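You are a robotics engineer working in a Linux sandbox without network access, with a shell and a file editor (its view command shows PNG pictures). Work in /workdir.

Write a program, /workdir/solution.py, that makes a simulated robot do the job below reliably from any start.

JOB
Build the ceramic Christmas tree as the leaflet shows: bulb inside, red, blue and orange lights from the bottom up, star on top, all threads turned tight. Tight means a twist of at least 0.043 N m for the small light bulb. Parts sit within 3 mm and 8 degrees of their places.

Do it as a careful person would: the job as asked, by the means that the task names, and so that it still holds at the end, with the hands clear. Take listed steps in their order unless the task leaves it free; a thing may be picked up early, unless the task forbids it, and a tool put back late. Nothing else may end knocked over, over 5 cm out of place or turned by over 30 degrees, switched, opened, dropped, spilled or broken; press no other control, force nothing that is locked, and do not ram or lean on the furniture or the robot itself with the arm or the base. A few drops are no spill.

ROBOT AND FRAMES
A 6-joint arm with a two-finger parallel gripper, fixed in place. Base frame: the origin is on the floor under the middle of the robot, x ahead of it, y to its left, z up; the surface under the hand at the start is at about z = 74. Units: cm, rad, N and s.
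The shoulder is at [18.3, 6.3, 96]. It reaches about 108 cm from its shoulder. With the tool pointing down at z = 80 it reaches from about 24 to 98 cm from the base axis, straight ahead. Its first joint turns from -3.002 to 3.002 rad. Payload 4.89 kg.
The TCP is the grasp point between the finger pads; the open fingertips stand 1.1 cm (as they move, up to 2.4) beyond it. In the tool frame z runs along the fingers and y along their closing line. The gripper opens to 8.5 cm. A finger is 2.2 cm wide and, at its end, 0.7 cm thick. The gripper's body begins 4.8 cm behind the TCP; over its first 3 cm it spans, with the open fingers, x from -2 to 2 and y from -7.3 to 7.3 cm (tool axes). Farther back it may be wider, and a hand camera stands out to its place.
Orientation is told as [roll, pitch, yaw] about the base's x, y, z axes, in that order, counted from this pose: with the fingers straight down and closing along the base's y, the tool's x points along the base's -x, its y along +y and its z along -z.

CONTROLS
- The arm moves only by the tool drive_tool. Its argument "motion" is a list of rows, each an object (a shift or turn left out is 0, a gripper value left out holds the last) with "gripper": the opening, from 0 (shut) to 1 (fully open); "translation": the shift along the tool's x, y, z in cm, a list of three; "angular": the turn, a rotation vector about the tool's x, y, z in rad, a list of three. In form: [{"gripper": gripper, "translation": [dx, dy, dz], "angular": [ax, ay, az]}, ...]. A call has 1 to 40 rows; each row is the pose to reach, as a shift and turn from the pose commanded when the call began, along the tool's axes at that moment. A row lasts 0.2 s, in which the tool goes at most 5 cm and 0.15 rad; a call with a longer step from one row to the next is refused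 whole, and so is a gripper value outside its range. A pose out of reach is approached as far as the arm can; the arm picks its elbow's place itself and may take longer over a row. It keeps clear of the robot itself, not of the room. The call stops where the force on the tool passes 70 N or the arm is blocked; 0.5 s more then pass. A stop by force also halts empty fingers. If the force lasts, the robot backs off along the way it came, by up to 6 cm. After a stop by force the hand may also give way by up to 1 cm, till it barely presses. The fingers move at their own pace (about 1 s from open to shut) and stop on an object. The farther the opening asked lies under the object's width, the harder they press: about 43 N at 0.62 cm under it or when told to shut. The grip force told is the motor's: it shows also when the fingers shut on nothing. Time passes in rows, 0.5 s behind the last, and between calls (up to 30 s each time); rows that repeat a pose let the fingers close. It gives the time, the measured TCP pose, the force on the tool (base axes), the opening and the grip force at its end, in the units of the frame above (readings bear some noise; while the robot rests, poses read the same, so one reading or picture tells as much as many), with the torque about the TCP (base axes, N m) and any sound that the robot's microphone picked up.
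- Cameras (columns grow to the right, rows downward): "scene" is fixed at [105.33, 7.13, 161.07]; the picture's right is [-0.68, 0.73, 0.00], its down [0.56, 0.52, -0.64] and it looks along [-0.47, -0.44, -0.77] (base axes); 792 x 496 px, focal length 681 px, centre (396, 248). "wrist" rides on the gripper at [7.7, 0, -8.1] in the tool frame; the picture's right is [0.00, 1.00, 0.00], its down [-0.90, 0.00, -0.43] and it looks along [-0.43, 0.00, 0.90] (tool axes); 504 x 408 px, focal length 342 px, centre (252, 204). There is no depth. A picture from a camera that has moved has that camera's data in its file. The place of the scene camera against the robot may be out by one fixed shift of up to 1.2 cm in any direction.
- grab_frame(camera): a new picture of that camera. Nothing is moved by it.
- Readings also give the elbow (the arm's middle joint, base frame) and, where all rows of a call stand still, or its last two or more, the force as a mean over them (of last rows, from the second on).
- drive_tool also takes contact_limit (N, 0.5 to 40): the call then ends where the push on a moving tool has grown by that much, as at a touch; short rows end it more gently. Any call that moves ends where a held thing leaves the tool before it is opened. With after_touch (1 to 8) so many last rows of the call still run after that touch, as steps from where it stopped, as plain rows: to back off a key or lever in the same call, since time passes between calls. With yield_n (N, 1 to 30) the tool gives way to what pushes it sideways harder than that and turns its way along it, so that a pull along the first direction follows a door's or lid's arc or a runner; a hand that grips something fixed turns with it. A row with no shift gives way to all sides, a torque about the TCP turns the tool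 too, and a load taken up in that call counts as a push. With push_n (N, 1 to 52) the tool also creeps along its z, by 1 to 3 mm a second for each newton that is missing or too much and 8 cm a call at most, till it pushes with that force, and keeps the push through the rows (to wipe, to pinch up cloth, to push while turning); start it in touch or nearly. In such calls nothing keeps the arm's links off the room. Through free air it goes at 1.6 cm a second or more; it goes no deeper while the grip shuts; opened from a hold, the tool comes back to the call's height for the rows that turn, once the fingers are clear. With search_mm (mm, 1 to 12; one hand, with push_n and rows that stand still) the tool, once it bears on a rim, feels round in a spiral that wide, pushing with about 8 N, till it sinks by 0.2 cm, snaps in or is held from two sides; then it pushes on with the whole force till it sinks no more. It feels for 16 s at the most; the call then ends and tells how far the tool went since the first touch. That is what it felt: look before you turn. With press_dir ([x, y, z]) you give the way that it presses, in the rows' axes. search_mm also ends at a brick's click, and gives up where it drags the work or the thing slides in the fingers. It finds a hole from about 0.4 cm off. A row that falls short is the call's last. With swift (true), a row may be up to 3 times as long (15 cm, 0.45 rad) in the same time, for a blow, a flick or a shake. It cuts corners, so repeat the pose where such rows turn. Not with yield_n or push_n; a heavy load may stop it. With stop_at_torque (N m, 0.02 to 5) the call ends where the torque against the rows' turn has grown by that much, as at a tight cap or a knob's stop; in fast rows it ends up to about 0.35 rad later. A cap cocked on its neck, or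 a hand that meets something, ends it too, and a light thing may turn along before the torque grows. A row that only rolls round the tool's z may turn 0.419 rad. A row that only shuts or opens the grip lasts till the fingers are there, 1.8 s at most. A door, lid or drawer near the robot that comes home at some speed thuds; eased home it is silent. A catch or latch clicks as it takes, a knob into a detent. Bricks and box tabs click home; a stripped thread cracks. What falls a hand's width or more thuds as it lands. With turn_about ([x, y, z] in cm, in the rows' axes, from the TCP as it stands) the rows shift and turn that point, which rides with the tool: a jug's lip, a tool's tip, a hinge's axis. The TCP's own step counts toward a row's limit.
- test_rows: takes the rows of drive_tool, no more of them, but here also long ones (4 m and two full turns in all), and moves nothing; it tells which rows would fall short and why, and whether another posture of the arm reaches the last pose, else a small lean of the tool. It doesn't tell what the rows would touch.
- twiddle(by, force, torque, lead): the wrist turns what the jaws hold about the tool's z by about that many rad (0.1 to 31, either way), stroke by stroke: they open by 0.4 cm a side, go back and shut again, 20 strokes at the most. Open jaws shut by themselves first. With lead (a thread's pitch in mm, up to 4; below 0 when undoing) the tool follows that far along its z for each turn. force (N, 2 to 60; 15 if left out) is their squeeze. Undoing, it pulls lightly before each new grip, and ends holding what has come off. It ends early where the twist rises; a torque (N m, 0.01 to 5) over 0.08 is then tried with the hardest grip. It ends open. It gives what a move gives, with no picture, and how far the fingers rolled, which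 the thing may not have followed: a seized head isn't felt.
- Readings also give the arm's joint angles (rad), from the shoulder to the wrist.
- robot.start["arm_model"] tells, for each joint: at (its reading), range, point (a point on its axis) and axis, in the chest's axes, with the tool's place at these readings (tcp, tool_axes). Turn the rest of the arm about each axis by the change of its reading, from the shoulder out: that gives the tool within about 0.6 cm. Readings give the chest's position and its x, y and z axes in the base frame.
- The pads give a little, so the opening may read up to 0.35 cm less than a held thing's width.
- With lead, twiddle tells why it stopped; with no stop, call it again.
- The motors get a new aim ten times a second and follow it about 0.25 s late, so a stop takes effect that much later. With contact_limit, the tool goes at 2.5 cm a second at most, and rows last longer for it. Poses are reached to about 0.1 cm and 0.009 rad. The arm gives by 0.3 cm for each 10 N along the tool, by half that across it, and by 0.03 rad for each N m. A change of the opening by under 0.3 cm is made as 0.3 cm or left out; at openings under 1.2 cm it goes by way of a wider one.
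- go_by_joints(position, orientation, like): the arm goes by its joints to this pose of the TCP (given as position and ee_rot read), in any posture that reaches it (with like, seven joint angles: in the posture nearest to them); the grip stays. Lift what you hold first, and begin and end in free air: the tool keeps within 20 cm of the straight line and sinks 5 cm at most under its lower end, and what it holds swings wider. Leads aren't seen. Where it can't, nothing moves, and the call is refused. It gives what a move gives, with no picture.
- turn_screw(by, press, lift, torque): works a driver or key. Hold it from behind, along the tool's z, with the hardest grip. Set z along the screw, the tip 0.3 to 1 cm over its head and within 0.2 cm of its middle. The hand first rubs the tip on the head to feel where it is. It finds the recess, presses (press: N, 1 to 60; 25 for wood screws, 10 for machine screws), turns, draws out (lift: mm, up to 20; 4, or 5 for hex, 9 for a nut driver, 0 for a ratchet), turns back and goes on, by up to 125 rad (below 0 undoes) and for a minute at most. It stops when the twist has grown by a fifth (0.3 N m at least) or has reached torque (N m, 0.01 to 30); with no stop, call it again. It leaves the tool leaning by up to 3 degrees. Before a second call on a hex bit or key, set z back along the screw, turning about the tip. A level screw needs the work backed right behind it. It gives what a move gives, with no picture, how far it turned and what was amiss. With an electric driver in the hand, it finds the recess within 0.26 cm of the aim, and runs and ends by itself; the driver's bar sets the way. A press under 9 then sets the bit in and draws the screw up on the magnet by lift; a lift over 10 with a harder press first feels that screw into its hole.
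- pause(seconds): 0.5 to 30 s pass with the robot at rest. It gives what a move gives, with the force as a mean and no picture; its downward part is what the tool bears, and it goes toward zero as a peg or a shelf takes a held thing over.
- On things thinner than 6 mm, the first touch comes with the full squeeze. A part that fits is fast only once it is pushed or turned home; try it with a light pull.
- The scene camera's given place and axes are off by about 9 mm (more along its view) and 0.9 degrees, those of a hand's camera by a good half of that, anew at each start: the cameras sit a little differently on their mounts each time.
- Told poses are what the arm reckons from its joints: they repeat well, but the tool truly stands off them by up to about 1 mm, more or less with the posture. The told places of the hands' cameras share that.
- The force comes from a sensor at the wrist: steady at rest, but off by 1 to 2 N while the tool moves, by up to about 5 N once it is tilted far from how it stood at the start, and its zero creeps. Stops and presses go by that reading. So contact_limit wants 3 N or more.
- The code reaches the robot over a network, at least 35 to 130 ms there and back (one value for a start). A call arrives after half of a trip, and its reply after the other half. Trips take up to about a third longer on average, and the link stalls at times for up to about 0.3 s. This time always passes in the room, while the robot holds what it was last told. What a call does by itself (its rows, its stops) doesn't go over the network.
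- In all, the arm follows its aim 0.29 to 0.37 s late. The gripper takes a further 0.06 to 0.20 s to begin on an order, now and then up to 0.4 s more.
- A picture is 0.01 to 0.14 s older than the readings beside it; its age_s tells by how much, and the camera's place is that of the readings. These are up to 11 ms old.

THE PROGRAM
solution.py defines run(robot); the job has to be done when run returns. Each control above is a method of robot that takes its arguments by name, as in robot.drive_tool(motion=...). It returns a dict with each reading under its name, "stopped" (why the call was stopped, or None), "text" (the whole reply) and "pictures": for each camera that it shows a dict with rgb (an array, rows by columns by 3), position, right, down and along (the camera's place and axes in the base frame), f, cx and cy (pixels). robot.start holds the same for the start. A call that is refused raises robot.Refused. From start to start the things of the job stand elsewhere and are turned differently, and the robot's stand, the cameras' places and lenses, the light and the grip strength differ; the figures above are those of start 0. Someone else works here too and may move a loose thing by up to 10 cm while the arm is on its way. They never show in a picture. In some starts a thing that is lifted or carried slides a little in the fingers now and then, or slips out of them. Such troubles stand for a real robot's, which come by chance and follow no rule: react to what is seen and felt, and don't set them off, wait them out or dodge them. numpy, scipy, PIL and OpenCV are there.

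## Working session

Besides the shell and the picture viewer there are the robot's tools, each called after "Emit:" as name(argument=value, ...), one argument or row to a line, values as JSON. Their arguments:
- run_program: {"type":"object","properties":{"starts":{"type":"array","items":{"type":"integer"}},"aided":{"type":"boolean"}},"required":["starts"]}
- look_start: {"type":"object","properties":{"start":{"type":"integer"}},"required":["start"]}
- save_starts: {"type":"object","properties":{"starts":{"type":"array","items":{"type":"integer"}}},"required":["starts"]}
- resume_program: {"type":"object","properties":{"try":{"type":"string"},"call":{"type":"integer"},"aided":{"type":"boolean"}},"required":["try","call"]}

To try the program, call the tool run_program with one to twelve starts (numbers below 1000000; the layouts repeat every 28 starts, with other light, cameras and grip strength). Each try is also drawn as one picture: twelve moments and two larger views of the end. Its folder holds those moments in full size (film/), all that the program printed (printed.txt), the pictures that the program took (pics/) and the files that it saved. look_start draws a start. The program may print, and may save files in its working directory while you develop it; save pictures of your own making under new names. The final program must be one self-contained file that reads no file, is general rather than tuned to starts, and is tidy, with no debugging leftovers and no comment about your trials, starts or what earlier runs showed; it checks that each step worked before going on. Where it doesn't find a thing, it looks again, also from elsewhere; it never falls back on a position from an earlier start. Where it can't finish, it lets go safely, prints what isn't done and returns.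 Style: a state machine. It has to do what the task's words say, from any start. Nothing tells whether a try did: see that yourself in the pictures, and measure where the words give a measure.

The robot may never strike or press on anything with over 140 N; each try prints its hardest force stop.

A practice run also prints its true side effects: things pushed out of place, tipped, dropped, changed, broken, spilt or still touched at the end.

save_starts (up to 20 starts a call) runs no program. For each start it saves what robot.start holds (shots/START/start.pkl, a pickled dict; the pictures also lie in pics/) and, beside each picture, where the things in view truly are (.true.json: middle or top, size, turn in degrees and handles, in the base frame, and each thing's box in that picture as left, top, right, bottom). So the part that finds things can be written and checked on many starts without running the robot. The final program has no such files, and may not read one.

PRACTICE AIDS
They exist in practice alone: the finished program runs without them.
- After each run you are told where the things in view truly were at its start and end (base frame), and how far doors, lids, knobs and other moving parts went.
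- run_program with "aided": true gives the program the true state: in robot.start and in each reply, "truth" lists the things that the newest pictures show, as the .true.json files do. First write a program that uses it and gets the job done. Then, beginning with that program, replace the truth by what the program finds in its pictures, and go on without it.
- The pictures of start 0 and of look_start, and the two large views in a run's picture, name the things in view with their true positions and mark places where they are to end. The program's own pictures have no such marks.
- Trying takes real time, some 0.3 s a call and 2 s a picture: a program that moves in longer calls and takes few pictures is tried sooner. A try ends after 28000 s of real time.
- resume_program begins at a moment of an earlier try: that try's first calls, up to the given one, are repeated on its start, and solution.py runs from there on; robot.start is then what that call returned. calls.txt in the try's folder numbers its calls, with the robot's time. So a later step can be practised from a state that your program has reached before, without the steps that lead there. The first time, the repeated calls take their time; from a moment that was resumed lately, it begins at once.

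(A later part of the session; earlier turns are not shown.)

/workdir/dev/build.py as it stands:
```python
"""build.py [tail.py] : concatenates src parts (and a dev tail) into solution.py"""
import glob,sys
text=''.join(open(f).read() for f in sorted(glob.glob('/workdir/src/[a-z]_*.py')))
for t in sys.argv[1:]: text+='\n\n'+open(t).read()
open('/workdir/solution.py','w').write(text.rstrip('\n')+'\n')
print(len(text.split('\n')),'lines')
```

```bash
cd /workdir && python dev/build.py dev/rec.py && cp -r src tmp/src_027
```

```text
2469 lines
```

Emit:
run_program(
  starts=[27,28,29,30,31,32,33,34,35,36,37,38],
  aided=true,
)

```text
start 27: the program ran to its end; ended at 1722 s after 777 calls; force stops 0; side effects: none; picture: runs/027_start27/film.png
truly, at the start (base frame, cm): ceramic tree foot middle [62.6, -56.7, 76.8], turned -177.0 degrees; ceramic tree middle [87.9, -54.3, 83.9], turned -28.0 degrees; red peg light middle [51.5, -60.1, 75.9], turned -1.0 degrees; red peg light middle [40.1, -75.2, 75.9], turned -87.0 degrees; red peg light middle [49.7, -56.7, 75.9], turned 95.0 degrees; red peg light middle [20.0, -50.1, 75.9], turned 117.0 degrees; blue peg light middle [24.6, -64.3, 75.9], turned -32.0 degrees; blue peg light middle [44.0, -39.1, 75.9], turned -20.0 degrees; blue peg light middle [58.7, -46.5, 75.9], turned -178.0 degrees; blue peg light middle [63.9, -43.4, 75.9], turned 133.0 degrees; orange peg light middle [22.9, -75.7, 75.9], turned 20.0 degrees; orange peg light middle [50.8, -51.7, 75.9], turned -127.0 degrees; orange peg light middle [35.0, -44.4, 75.9], turned -55.0 degrees; orange peg light middle [20.6, -58.7, 75.9], turned -85.0 degrees; tree star middle [42.1, -67.7, 78.1], turned 168.0 degrees; small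 light bulb middle [41.1, -80.3, 75.1], turned 36.0 degrees
truly, at the end (base frame, cm): ceramic tree foot middle [62.2, -53.5, 76.8], turned -168.0 degrees; ceramic tree middle [62.1, -53.5, 87.5], turned -30.0 degrees; red peg light middle [57.8, -60.6, 81.9], turned 81.0 degrees; red peg light middle [69.2, -57.6, 81.9], turned 136.0 degrees; red peg light middle [54.9, -49.3, 81.9], turned 110.0 degrees; red peg light middle [66.2, -46.3, 81.9], turned 108.0 degrees; blue peg light middle [68.2, -54.3, 86.9], turned 128.0 degrees; blue peg light middle [62.9, -47.2, 86.9], turned -39.0 degrees; blue peg light middle [61.2, -59.6, 86.9], turned -30.0 degrees; blue peg light middle [55.8, -52.6, 86.9], turned 171.0 degrees; orange peg light middle [63.2, -57.7, 91.5], turned -145.0 degrees; orange peg light middle [60.9, -49.2, 91.5], turned 169.0 degrees; orange peg light middle [66.3, -52.3, 91.5], turned -143.0 degrees; orange peg light middle [57.8, -54.5, 91.5], turned 55.0 degrees; tree star middle [62.1, -53.4, 99.6], turned 150.0 degrees; star holder middle [42.1, -67.7, 75.0], turned 168.0 degrees
[129] insert_bulb: the hand does not get at the place for the bulb
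[351] fit_light: the arm stopped: stopped in row 7: the held thing left the tool; the commanded 
[467] fit_light: the fingers did not close on the blue light
[524] fit_light: the hand does not get at the place for the blue light
[524] put_away: the hand does not get at the board
[777] The tree is built.
cpu 133 calls 777

start 28: the program ran to its end; ended at 1161 s after 532 calls; force stops 0; side effects: none; picture: runs/027_start28/film.png
truly, at the start (base frame, cm): ceramic tree foot middle [69.6, -47.3, 76.8], turned -9.0 degrees; ceramic tree middle [96.2, -47.3, 83.9], turned -98.0 degrees; red peg light middle [56.9, -44.7, 75.9], turned 164.0 degrees; red peg light middle [36.2, -28.6, 75.9], turned -101.0 degrees; red peg light middle [60.5, -36.3, 75.9], turned -114.0 degrees; red peg light middle [30.1, -35.2, 75.9], turned 123.0 degrees; blue peg light middle [22.7, -54.2, 75.9], turned -46.0 degrees; blue peg light middle [30.3, -41.9, 74.6], turned 94.0 degrees; blue peg light middle [73.4, -34.0, 75.9], turned -81.0 degrees; blue peg light middle [55.7, -38.1, 75.9], turned -120.0 degrees; orange peg light middle [57.8, -55.0, 75.9], turned -64.0 degrees; orange peg light middle [29.0, -54.2, 75.9], turned -81.0 degrees; orange peg light middle [59.8, -66.5, 75.9], turned 69.0 degrees; orange peg light middle [47.8, -64.8, 75.9], turned 112.0 degrees; tree star middle [50.9, -56.9, 78.1], turned 167.0 degrees; small light bulb middle [35.6, -66.9, 75.1], turned -138.0 degrees
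truly, at the end (base frame, cm): ceramic tree foot middle [71.2, -42.5, 76.8], turned -10.0 degrees; ceramic tree middle [71.2, -42.6, 87.5], turned -106.0 degrees; red peg light middle [73.4, -34.6, 81.9], turned 115.0 degrees; red peg light middle [79.3, -44.9, 81.9], turned 125.0 degrees; red peg light middle [69.0, -50.7, 81.9], turned -2.0 degrees; red peg light middle [63.2, -40.4, 81.9], turned -151.0 degrees; blue peg light middle [64.9, -43.4, 86.9], turned 95.0 degrees; blue peg light middle [77.5, -41.9, 86.9], turned -3.0 degrees; blue peg light middle [72.0, -48.9, 86.9], turned 38.0 degrees; blue peg light middle [70.5, -36.4, 86.9], turned -158.0 degrees; orange peg light middle [67.3, -44.8, 91.5], turned 44.0 degrees; orange peg light middle [69.1, -38.8, 91.5], turned -18.0 degrees; orange peg light middle [73.4, -46.5, 91.5], turned -115.0 degrees; orange peg light middle [75.1, -40.5, 91.5], turned 29.0 degrees; tree star middle [71.2, -42.6, 99.6], turned 164.0 degrees; star holder middle [50.9, -57.0, 75.0], turned 167.0 degrees
[532] The tree is built.
cpu 85 calls 532

start 29: the program ran to its end; ended at 1229 s after 573 calls; force stops 0; side effects: none; picture: runs/027_start29/film.png
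truly, at the start (base frame, cm): ceramic tree foot middle [64.9, -60.7, 76.8], turned -173.0 degrees; ceramic tree middle [89.8, -62.8, 83.9], turned -72.0 degrees; red peg light middle [61.0, -40.0, 75.9], turned 145.0 degrees; red peg light middle [63.9, -72.9, 75.9], turned 39.0 degrees; red peg light middle [44.5, -66.8, 75.9], turned 138.0 degrees; red peg light middle [51.7, -50.7, 75.9], turned 157.0 degrees; blue peg light middle [53.4, -43.4, 75.9], turned -40.0 degrees; blue peg light middle [66.7, -47.3, 75.9], turned 162.0 degrees; blue peg light middle [49.5, -66.4, 75.9], turned -131.0 degrees; blue peg light middle [53.0, -60.8, 75.9], turned 65.0 degrees; orange peg light middle [57.7, -46.5, 75.9], turned 10.0 degrees; orange peg light middle [57.7, -49.9, 75.9], turned -41.0 degrees; orange peg light middle [61.9, -47.8, 75.9], turned -153.0 degrees; orange peg light middle [46.4, -62.1, 75.9], turned -112.0 degrees; tree star middle [46.2, -75.2, 78.1], turned 154.0 degrees; small light bulb middle [58.9, -73.8, 75.1], turned 134.0 degrees
truly, at the end (base frame, cm): ceramic tree foot middle [59.2, -56.7, 76.8], turned 174.0 degrees; ceramic tree middle [59.2, -56.6, 87.5], turned -120.0 degrees; red peg light middle [51.9, -52.4, 81.9], turned 160.0 degrees; red peg light middle [55.0, -63.8, 81.9], turned 122.0 degrees; red peg light middle [63.3, -49.4, 81.9], turned 85.0 degrees; red peg light middle [66.3, -60.7, 81.9], turned -24.0 degrees; blue peg light middle [60.0, -50.3, 86.9], turned -83.0 degrees; blue peg light middle [52.9, -55.8, 86.9], turned -105.0 degrees; blue peg light middle [58.4, -62.9, 86.9], turned -25.0 degrees; blue peg light middle [65.4, -57.4, 86.9], turned -54.0 degrees; orange peg light middle [60.3, -60.8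, 91.5], turned -178.0 degrees; orange peg light middle [55.0, -57.7, 91.5], turned 21.0 degrees; orange peg light middle [63.4, -55.5, 91.5], turned 109.0 degrees; orange peg light middle [58.0, -52.4, 91.5], turned -143.0 degrees; tree star middle [59.2, -56.6, 99.6], turned 151.0 degrees; peg light holder middle [36.5, -53.5, 75.0], turned -180.0 degrees
[573] The tree is built.
cpu 101 calls 573

start 30: the program ran to its end; ended at 1142 s after 517 calls; force stops 0; side effects: none; picture: runs/027_start30/film.png
truly, at the start (base frame, cm): ceramic tree foot middle [67.4, -51.9, 76.8], turned 24.0 degrees; ceramic tree middle [94.4, -48.7, 83.9], turned 167.0 degrees; red peg light middle [55.8, -36.0, 75.9], turned -8.0 degrees; red peg light middle [63.6, -34.9, 75.9], turned 44.0 degrees; red peg light middle [47.0, -51.0, 76.7], turned -146.0 degrees; red peg light middle [36.3, -29.9, 75.9], turned -142.0 degrees; blue peg light middle [29.4, -57.0, 75.9], turned -166.0 degrees; blue peg light middle [56.8, -65.1, 75.9], turned -16.0 degrees; blue peg light middle [80.6, -47.5, 75.9], turned 61.0 degrees; blue peg light middle [28.1, -45.9, 75.9], turned 169.0 degrees; orange peg light middle [25.3, -40.0, 75.9], turned -27.0 degrees; orange peg light middle [30.0, -27.3, 75.9], turned 107.0 degrees; orange peg light middle [61.9, -27.2, 75.9], turned -148.0 degrees; tree star middle [51.2, -60.1, 78.1], turned -176.0 degrees; small light bulb middle [47.4, -29.4, 75.1], turned 145.0 degrees; peg light holder middle [41.5, -43.5, 75.0], turned 180.0 degrees
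truly, at the end (base frame, cm): ceramic tree foot middle [62.7, -50.0, 76.8], turned 9.0 degrees; ceramic tree middle [62.8, -50.1, 87.5], turned 151.0 degrees; red peg light middle [66.8, -42.8, 81.9], turned -81.0 degrees; red peg light middle [55.5, -46.1, 81.9], turned 59.0 degrees; red peg light middle [70.1, -54.2, 81.9], turned 44.0 degrees; red peg light middle [58.6, -57.4, 81.9], turned 9.0 degrees; blue peg light middle [63.5, -43.8, 86.9], turned -173.0 degrees; blue peg light middle [69.1, -50.9, 86.9], turned -147.0 degrees; blue peg light middle [62.0, -56.4, 86.9], turned -93.0 degrees; blue peg light middle [56.5, -49.4, 86.9], turned -109.0 degrees; orange peg light middle [61.5, -45.9, 91.5], turned 94.0 degrees; orange peg light middle [58.5, -51.3, 91.5], turned 66.0 degrees; orange peg light middle [67.0, -48.9, 91.5], turned 88.0 degrees; orange peg light middle [64.0, -54.4, 91.5], turned -8.0 degrees; tree star middle [62.8, -50.1, 99.6], turned 150.0 degrees; star holder middle [51.2, -60.1, 75.0], turned -176.0 degrees
[53] survey: the foot is not where it was
[517] The tree is built.
cpu 99 calls 517

start 31: the program ran to its end; ended at 1155 s after 519 calls; force stops 0; side effects: none; picture: runs/027_start31/film.png
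truly, at the start (base frame, cm): ceramic tree foot middle [67.1, -50.8, 76.8], turned 88.0 degrees; ceramic tree middle [95.7, -55.1, 83.9], turned 40.0 degrees; red peg light middle [56.9, -45.2, 75.9], turned -150.0 degrees; red peg light middle [36.6, -39.2, 75.9], turned 17.0 degrees; red peg light middle [54.5, -53.7, 75.9], turned -8.0 degrees; red peg light middle [36.4, -34.2, 75.9], turned -53.0 degrees; blue peg light middle [70.0, -37.2, 75.9], turned -168.0 degrees; blue peg light middle [46.8, -64.2, 75.9], turned -58.0 degrees; blue peg light middle [52.7, -40.6, 75.9], turned -172.0 degrees; blue peg light middle [20.8, -52.6, 75.9], turned -120.0 degrees; orange peg light middle [31.0, -35.0, 75.9], turned -33.0 degrees; orange peg light middle [52.5, -61.2, 75.9], turned 152.0 degrees; orange peg light middle [55.0, -71.7, 75.9], turned 133.0 degrees; orange peg light middle [42.0, -60.7, 75.9], turned -80.0 degrees; tree star middle [43.4, -72.4, 78.1], turned 176.0 degrees; small light bulb middle [62.3, -65.2, 75.1], turned 111.0 degrees
truly, at the end (base frame, cm): ceramic tree foot middle [69.3, -44.0, 76.8], turned 88.0 degrees; ceramic tree middle [69.1, -44.0, 87.5], turned -11.0 degrees; red peg light middle [61.0, -42.4, 81.9], turned -145.0 degrees; red peg light middle [67.5, -52.2, 81.9], turned 163.0 degrees; red peg light middle [70.7, -35.8, 81.9], turned -53.0 degrees; red peg light middle [77.3, -45.6, 81.9], turned 178.0 degrees; blue peg light middle [75.3, -42.7, 86.9], turned 68.0 degrees; blue peg light middle [67.9, -37.8, 86.9], turned -69.0 degrees; blue peg light middle [70.4, -50.2, 86.9], turned -14.0 degrees; blue peg light middle [62.9, -45.3, 86.9], turned -7.0 degrees; orange peg light middle [71.6, -47.7, 91.5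], turned 153.0 degrees; orange peg light middle [66.7, -40.4, 91.5], turned 163.0 degrees; orange peg light middle [65.5, -46.5, 91.5], turned -126.0 degrees; orange peg light middle [72.8, -41.5, 91.5], turned -159.0 degrees; tree star middle [69.1, -44.0, 99.6], turned 169.0 degrees
[160] place_tree: the hand does not get at the tree
[519] The tree is built.
cpu 95 calls 519

start 32: the program ran to its end; ended at 1159 s after 523 calls; force stops 0; side effects: none; picture: runs/027_start32/film.png
truly, at the start (base frame, cm): ceramic tree foot middle [67.8, -63.8, 76.8], turned 87.0 degrees; ceramic tree middle [94.1, -59.1, 83.9], turned 29.0 degrees; red peg light middle [45.7, -39.4, 75.9], turned 71.0 degrees; red peg light middle [48.9, -73.1, 75.9], turned -25.0 degrees; red peg light middle [53.9, -38.9, 75.9], turned -9.0 degrees; red peg light middle [51.9, -64.8, 75.9], turned -162.0 degrees; blue peg light middle [28.4, -78.4, 75.9], turned 12.0 degrees; blue peg light middle [45.4, -70.5, 75.9], turned 138.0 degrees; blue peg light middle [56.5, -72.8, 75.9], turned 86.0 degrees; orange peg light middle [61.2, -50.9, 75.9], turned 68.0 degrees; orange peg light middle [69.7, -46.2, 75.9], turned -1.0 degrees; orange peg light middle [57.5, -37.2, 75.9], turned 77.0 degrees; orange peg light middle [30.7, -62.8, 75.9], turned 10.0 degrees; tree star middle [39.9, -67.8, 78.1], turned 180.0 degrees; small light bulb middle [52.5, -49.5, 75.1], turned -100.0 degrees
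truly, at the end (base frame, cm): ceramic tree foot middle [55.2, -60.9, 76.8], turned 71.0 degrees; ceramic tree middle [55.2, -61.0, 87.5], turned -31.0 degrees; red peg light middle [59.5, -53.9, 81.9], turned 8.0 degrees; red peg light middle [50.9, -68.1, 81.9], turned 34.0 degrees; red peg light middle [48.1, -56.6, 81.9], turned 11.0 degrees; red peg light middle [62.4, -65.3, 81.9], turned 61.0 degrees; blue peg light middle [56.2, -54.7, 86.9], turned -8.0 degrees; blue peg light middle [49.0, -60.0, 86.9], turned 96.0 degrees; blue peg light middle [61.4, -61.9, 86.9], turned -38.0 degrees; blue peg light middle [54.3, -67.2, 86.9], turned 111.0 degrees; orange peg light middle [50.9, -62.0, 91.5], turned 173.0 degrees; orange peg light middle [54.2, -56.7, 91.5], turned -32.0 degrees; orange peg light middle [59.4, -60.0, 91.5], turned -43.0 degrees; orange peg light middle [56.3, -65.3, 91.5], turned -155.0 degrees; tree star middle [55.2, -61.0, 99.6], turned 149.0 degrees; tree leaflet middle [60.4, -87.7, 87.3], turned -175.0 degrees
[106] insert_bulb: the fingers did not close on the bulb
[523] The tree is built.
cpu 90 calls 523

start 33: the program ran to its end; ended at 1445 s after 633 calls; force stops 0; side effects: none; picture: runs/027_start33/film.png
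truly, at the start (base frame, cm): ceramic tree foot middle [64.3, -49.1, 76.8], turned 3.0 degrees; ceramic tree middle [87.4, -49.0, 83.9], turned -167.0 degrees; red peg light middle [23.7, -52.6, 75.9], turned -164.0 degrees; red peg light middle [43.9, -52.4, 75.9], turned 133.0 degrees; red peg light middle [53.5, -59.8, 75.9], turned -41.0 degrees; red peg light middle [59.6, -30.0, 75.9], turned -24.0 degrees; blue peg light middle [63.9, -35.9, 75.9], turned -179.0 degrees; blue peg light middle [63.6, -32.3, 75.9], turned -78.0 degrees; blue peg light middle [53.1, -55.9, 75.9], turned -158.0 degrees; blue peg light middle [53.3, -51.3, 75.9], turned -82.0 degrees; orange peg light middle [28.4, -44.6, 75.9], turned 24.0 degrees; orange peg light middle [69.2, -33.7, 75.9], turned 160.0 degrees; orange peg light middle [27.6, -51.1, 75.9], turned -128.0 degrees; orange peg light middle [29.0, -32.0, 75.9], turned -76.0 degrees; tree star middle [45.1, -58.5, 78.1], turned 166.0 degrees; small light bulb middle [37.4, -30.8, 75.1], turned -118.0 degrees
truly, at the end (base frame, cm): ceramic tree foot middle [62.2, -51.0, 76.8], turned 2.0 degrees; ceramic tree middle [62.2, -50.9, 87.5], turned 150.0 degrees; red peg light middle [66.3, -43.7, 81.9], turned -148.0 degrees; red peg light middle [69.4, -55.0, 81.9], turned -161.0 degrees; red peg light middle [58.1, -58.1, 81.9], turned 31.0 degrees; red peg light middle [54.9, -46.8, 81.9], turned -8.0 degrees; blue peg light middle [63.0, -44.6, 86.9], turned 140.0 degrees; blue peg light middle [55.9, -50.1, 86.9], turned -40.0 degrees; blue peg light middle [61.4, -57.1, 86.9], turned -8.0 degrees; blue peg light middle [68.3, -51.7, 86.9], turned 113.0 degrees; orange peg light middle [66.4, -49.7, 91.5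], turned -29.0 degrees; orange peg light middle [57.9, -52.0, 91.5], turned -150.0 degrees; orange peg light middle [61.0, -46.6, 91.5], turned -35.0 degrees; orange peg light middle [63.3, -55.1, 91.5], turned 142.0 degrees; tree star middle [62.1, -50.8, 99.6], turned 150.0 degrees; tree leaflet middle [72.5, -77.0, 87.3], turned -176.0 degrees
[169] place_tree: the tree is not where it was
[235] fit_light: a red light is not to be seen
[323] fit_light: no free way to a place to look from
[633] The tree is built.
cpu 142 calls 633

start 34: the program ran to its end; ended at 1088 s after 498 calls; force stops 0; side effects: none; picture: runs/027_start34/film.png
truly, at the start (base frame, cm): ceramic tree foot middle [67.8, -45.6, 76.8], turned 34.0 degrees; ceramic tree middle [98.8, -50.7, 83.9], turned 74.0 degrees; red peg light middle [48.2, -75.6, 75.9], turned -52.0 degrees; red peg light middle [23.9, -59.2, 75.9], turned 159.0 degrees; red peg light middle [67.0, -58.8, 75.9], turned -49.0 degrees; red peg light middle [76.4, -60.6, 75.9], turned 140.0 degrees; blue peg light middle [27.7, -58.8, 75.9], turned 99.0 degrees; blue peg light middle [62.7, -69.5, 75.9], turned -99.0 degrees; blue peg light middle [72.2, -60.1, 75.9], turned -63.0 degrees; blue peg light middle [52.3, -83.3, 75.9], turned 139.0 degrees; orange peg light middle [25.1, -43.2, 75.9], turned -32.0 degrees; orange peg light middle [38.2, -43.4, 75.9], turned 157.0 degrees; orange peg light middle [53.5, -68.1, 75.9], turned 87.0 degrees; orange peg light middle [65.0, -65.2, 75.9], turned -18.0 degrees; tree star middle [47.7, -67.0, 78.1], turned 179.0 degrees; small light bulb middle [34.6, -73.4, 75.1], turned 24.0 degrees
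truly, at the end (base frame, cm): ceramic tree middle [64.2, -46.0, 87.5], turned 60.0 degrees; red peg light middle [60.0, -53.3, 81.9], turned -34.0 degrees; red peg light middle [71.3, -50.2, 81.9], turned -81.0 degrees; blue peg light middle [70.4, -46.8, 86.9], turned 129.0 degrees; blue peg light middle [57.9, -45.3, 86.9], turned 176.0 degrees; orange peg light middle [59.9, -47.2, 91.5], turned 107.0 degrees; orange peg light middle [63.0, -41.9, 91.5], turned 150.0 degrees; orange peg light middle [68.4, -44.9, 91.5], turned -113.0 degrees; tree star middle [64.1, -46.1, 99.6], turned 150.0 degrees; peg light holder middle [41.5, -53.5, 75.0], turned 180.0 degrees; star holder middle [47.7, -67.0, 75.0], turned 179.0 degrees
[498] The tree is built.
cpu 74 calls 498

start 35: the program ran to its end; ended at 1078 s after 479 calls; force stops 0; side effects: none; picture: runs/027_start35/film.png
truly, at the start (base frame, cm): ceramic tree foot middle [66.7, -50.6, 76.8], turned -131.0 degrees; ceramic tree middle [94.3, -52.3, 83.9], turned -75.0 degrees; red peg light middle [26.1, -31.6, 75.9], turned 146.0 degrees; red peg light middle [18.4, -35.4, 75.9], turned -53.0 degrees; red peg light middle [38.6, -63.8, 75.9], turned 48.0 degrees; red peg light middle [21.9, -55.0, 75.9], turned -143.0 degrees; blue peg light middle [69.0, -35.1, 75.9], turned -78.0 degrees; blue peg light middle [51.0, -50.0, 75.9], turned -45.0 degrees; blue peg light middle [25.7, -61.9, 75.9], turned -127.0 degrees; blue peg light middle [23.6, -45.4, 75.9], turned -168.0 degrees; orange peg light middle [34.7, -72.3, 75.9], turned -69.0 degrees; orange peg light middle [52.3, -53.4, 75.9], turned -18.0 degrees; orange peg light middle [44.7, -66.4, 75.9], turned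 -18.0 degrees; orange peg light middle [64.7, -28.6, 75.9], turned 101.0 degrees; tree star middle [44.8, -55.7, 78.1], turned -179.0 degrees; small light bulb middle [49.3, -63.9, 75.1], turned 86.0 degrees
truly, at the end (base frame, cm): ceramic tree middle [64.9, -45.9, 87.5], turned -120.0 degrees; red peg light middle [69.0, -38.7, 81.9], turned 172.0 degrees; red peg light middle [60.7, -53.1, 81.9], turned 164.0 degrees; red peg light middle [72.1, -50.1, 81.9], turned 98.0 degrees; blue peg light middle [64.1, -52.2, 86.9], turned 72.0 degrees; blue peg light middle [65.7, -39.6, 86.9], turned -85.0 degrees; orange peg light middle [63.7, -41.6, 91.5], turned -65.0 degrees; orange peg light middle [69.2, -44.7, 91.5], turned -121.0 degrees; orange peg light middle [60.6, -47.1, 91.5], turned 62.0 degrees; orange peg light middle [66.0, -50.2, 91.5], turned -120.0 degrees; tree star middle [64.8, -45.9, 99.6], turned 147.0 degrees; star holder middle [44.8, -55.7, 75.0], turned -179.0 degrees; tree leaflet middle [72.3, -79.4, 87.3], turned -177.0 degrees; peg light holder middle [36.5, -43.5, 75.0], turned 180.0 degrees
[479] The tree is built.
cpu 87 calls 479

start 36: the program ran to its end; ended at 1369 s after 627 calls; force stops 0; side effects: none; picture: runs/027_start36/film.png
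truly, at the start (base frame, cm): ceramic tree foot middle [70.3, -49.0, 76.8], turned 173.0 degrees; ceramic tree middle [99.6, -48.1, 83.9], turned 38.0 degrees; red peg light middle [53.3, -47.0, 75.9], turned -169.0 degrees; red peg light middle [56.8, -62.4, 75.9], turned -75.0 degrees; red peg light middle [67.3, -64.5, 75.9], turned 27.0 degrees; red peg light middle [34.0, -52.4, 74.6], turned -2.0 degrees; blue peg light middle [47.8, -31.4, 74.6], turned 16.0 degrees; blue peg light middle [55.8, -52.1, 75.9], turned 88.0 degrees; orange peg light middle [63.4, -34.3, 75.9], turned -157.0 degrees; orange peg light middle [53.5, -28.8, 75.9], turned -140.0 degrees; orange peg light middle [61.3, -27.5, 75.9], turned -123.0 degrees; tree star middle [47.2, -61.8, 78.1], turned -178.0 degrees; small light bulb middle [35.6, -30.2, 75.1], turned 130.0 degrees
truly, at the end (base frame, cm): ceramic tree middle [67.1, -42.4, 87.5], turned 60.0 degrees; red peg light middle [71.3, -35.2, 81.9], turned 127.0 degrees; red peg light middle [63.0, -49.6, 81.9], turned 41.0 degrees; red peg light middle [59.9, -38.2, 81.9], turned 53.0 degrees; red peg light middle [74.3, -46.5, 81.9], turned 146.0 degrees; blue peg light middle [66.3, -48.6, 86.9], turned -135.0 degrees; blue peg light middle [73.3, -43.2, 86.9], turned 75.0 degrees; blue peg light middle [68.0, -36.1, 86.9], turned 46.0 degrees; blue peg light middle [60.9, -41.5, 86.9], turned 139.0 degrees; orange peg light middle [71.4, -41.2, 91.5], turned 86.0 degrees; orange peg light middle [66.0, -38.1, 91.5], turned -170.0 degrees; orange peg light middle [68.2, -46.6, 91.5], turned -37.0 degrees; orange peg light middle [62.9, -43.5, 91.5], turned -75.0 degrees; tree star middle [67.1, -42.3, 99.6], turned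 149.0 degrees; peg light holder middle [40.0, -43.0, 75.0], turned -178.0 degrees; star holder middle [47.2, -61.8, 75.0], turned -178.0 degrees
[269] fit_light: the hand does not get at the place for the red light
[269] put_away: the hand does not get at the board
[627] The tree is built.
cpu 124 calls 627

start 37: the program ran to its end; ended at 1038 s after 470 calls; force stops 0; side effects: none; picture: runs/027_start37/film.png
truly, at the start (base frame, cm): ceramic tree foot middle [73.6, -35.1, 76.8], turned -82.0 degrees; ceramic tree middle [101.4, -45.8, 83.9], turned 57.0 degrees; red peg light middle [36.8, -71.9, 75.9], turned -19.0 degrees; red peg light middle [26.4, -50.0, 75.9], turned 57.0 degrees; red peg light middle [30.1, -68.7, 75.9], turned -128.0 degrees; red peg light middle [63.9, -65.6, 75.9], turned -124.0 degrees; blue peg light middle [65.8, -62.1, 75.9], turned 111.0 degrees; blue peg light middle [46.7, -56.6, 75.9], turned 40.0 degrees; blue peg light middle [46.7, -26.2, 75.9], turned -50.0 degrees; blue peg light middle [54.7, -34.5, 75.9], turned -12.0 degrees; orange peg light middle [55.8, -44.8, 75.9], turned -16.0 degrees; orange peg light middle [58.4, -59.3, 75.9], turned 166.0 degrees; orange peg light middle [57.4, -51.3, 75.9], turned -53.0 degrees; orange peg light middle [62.7, -54.3, 75.9], turned 51.0 degrees; tree star middle [50.6, -63.3, 78.1], turned 164.0 degrees; small light bulb middle [60.5, -40.0, 75.1], turned 85.0 degrees
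truly, at the end (base frame, cm): ceramic tree foot middle [73.7, -35.1, 76.8], turned -88.0 degrees; ceramic tree middle [73.8, -35.1, 87.5], turned 76.0 degrees; red peg light middle [75.8, -27.0, 81.9], turned -45.0 degrees; red peg light middle [71.7, -43.1, 81.9], turned -100.0 degrees; red peg light middle [81.9, -37.1, 81.9], turned 114.0 degrees; red peg light middle [65.7, -33.1, 81.9], turned -65.0 degrees; blue peg light middle [67.6, -36.0, 86.9], turned 175.0 degrees; blue peg light middle [74.7, -41.3, 86.9], turned -155.0 degrees; blue peg light middle [80.0, -34.1, 86.9], turned 161.0 degrees; blue peg light middle [72.8, -28.8, 86.9], turned -48.0 degrees; orange peg light middle [70.0, -37.3, 91.5], turned 71.0 degrees; orange peg light middle [77.5, -32.8, 91.5], turned 74.0 degrees; orange peg light middle [71.4, -31.3, 91.5], turned -35.0 degrees; orange peg light middle [76.0, -38.9, 91.5], turned -134.0 degrees; tree star middle [73.7, -35.1, 99.6], turned 166.0 degrees
[184] fit_light: the arm stopped: stopped in row 12: the held thing left the tool; the commanded
[470] The tree is built.
cpu 84 calls 470

start 38: the program ran to its end; ended at 1127 s after 496 calls; force stops 0; side effects: none; picture: runs/027_start38/film.png
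truly, at the start (base frame, cm): ceramic tree foot middle [64.4, -59.1, 76.8], turned -86.0 degrees; ceramic tree middle [88.1, -56.3, 83.9], turned -3.0 degrees; red peg light middle [20.4, -38.3, 75.9], turned -147.0 degrees; red peg light middle [19.1, -57.3, 75.9], turned -27.0 degrees; red peg light middle [25.4, -78.6, 75.9], turned 34.0 degrees; red peg light middle [53.2, -52.6, 75.9], turned 122.0 degrees; blue peg light middle [42.1, -54.3, 76.7], turned 127.0 degrees; blue peg light middle [41.5, -90.4, 75.9], turned -140.0 degrees; blue peg light middle [15.2, -51.5, 75.9], turned -134.0 degrees; blue peg light middle [49.5, -53.8, 75.9], turned 17.0 degrees; orange peg light middle [17.2, -63.1, 75.9], turned -100.0 degrees; orange peg light middle [59.4, -45.4, 75.9], turned 93.0 degrees; orange peg light middle [20.9, -62.1, 75.9], turned -39.0 degrees; orange peg light middle [51.9, -45.8, 75.9], turned -96.0 degrees; tree star middle [38.9, -68.6, 78.1], turned -155.0 degrees; small light bulb middle [29.3, -84.4, 75.1], turned 80.0 degrees
truly, at the end (base frame, cm): ceramic tree foot middle [57.8, -58.0, 76.8], turned -98.0 degrees; ceramic tree middle [57.7, -58.0, 87.5], turned -29.0 degrees; red peg light middle [53.6, -65.3, 81.9], turned 42.0 degrees; red peg light middle [61.9, -50.8, 81.9], turned -56.0 degrees; red peg light middle [50.5, -53.9, 81.9], turned 95.0 degrees; red peg light middle [65.0, -62.1, 81.9], turned -59.0 degrees; blue peg light middle [57.0, -64.3, 86.9], turned -89.0 degrees; blue peg light middle [51.5, -57.2, 86.9], turned -80.0 degrees; blue peg light middle [58.5, -51.7, 86.9], turned -141.0 degrees; blue peg light middle [64.0, -58.8, 86.9], turned -125.0 degrees; orange peg light middle [53.5, -59.2, 91.5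], turned 5.0 degrees; orange peg light middle [62.0, -56.8, 91.5], turned -15.0 degrees; orange peg light middle [56.5, -53.7, 91.5], turned -24.0 degrees; orange peg light middle [59.0, -62.3, 91.5], turned 65.0 degrees; tree star middle [57.8, -58.0, 99.6], turned -29.0 degrees; star holder middle [38.9, -68.6, 75.0], turned -155.0 degrees
[496] The tree is built.
cpu 93 calls 496
```

```bash
cd /workdir/dev; python tr.py 027 | cut -c1-130 | grep -B1 "^  " | grep -v "^--"
```

```text
== 027_start27
   [466] new blue peg light [ 32.8 -58.2  76.6] tilt 90
== 027_start30
   [112] new small light bulb [ 42.2 -28.7  75.1] tilt 90
== 027_start31
   [89] new small light bulb [ 69.1 -66.   75.1] tilt 90
== 027_start32
   [104] new small light bulb [ 58.  -50.1  75.1] tilt 90
== 027_start33
   [168] new ceramic tree [ 93.8 -47.5  83.9] tilt 0
```

```bash
cd /workdir; wc -l src/*.py solution.py; ls dev; ls runs | tail -20
```

```text
   154 src/a_geometry.py
   165 src/b_parts.py
   396 src/c_vision.py
   304 src/d_arm.py
   221 src/e_find.py
   379 src/f_world.py
   279 src/g_plan.py
   214 src/h_skills.py
   328 src/i_builder.py
  2468 solution.py
  4908 total
base.py
build.py
e1.py
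e2.py
e3.py
e4.py
e5.py
e6.py
ed.py
ev1.py
ev2.py
h1.py
h2.py
h3.py
lib.py
lib_old.py
m1.py
m2.py
m3.py
m4.py
m5.py
m6.py
mkset.py
mont.py
p1.py
p2.py
q1.py
q10.py
q11.py
q12.py
q2.py
q20.py
q21.py
q22.py
q23.py
q24.py
q25.py
q26.py
q27.py
q28.py
q3.py
q4.py
q5.py
q6.py
q7.py
q8.py
q9.py
rec.py
s.sh
sets.py
summ.py
t1.py
t2.py
t3.py
t4.py
t5.py
t6.py
tile.py
tr.py
tv.py
v.py
x_back.py
x_probe.py
x_room.py
x_sweep.py
025_start18
025_start19
025_start21
025_start22
025_start24
025_start26
025_start27
026_start16
027_start27
027_start28
027_start29
027_start30
027_start31
027_start32
027_start33
027_start34
027_start35
027_start36
027_start37
027_start38
```

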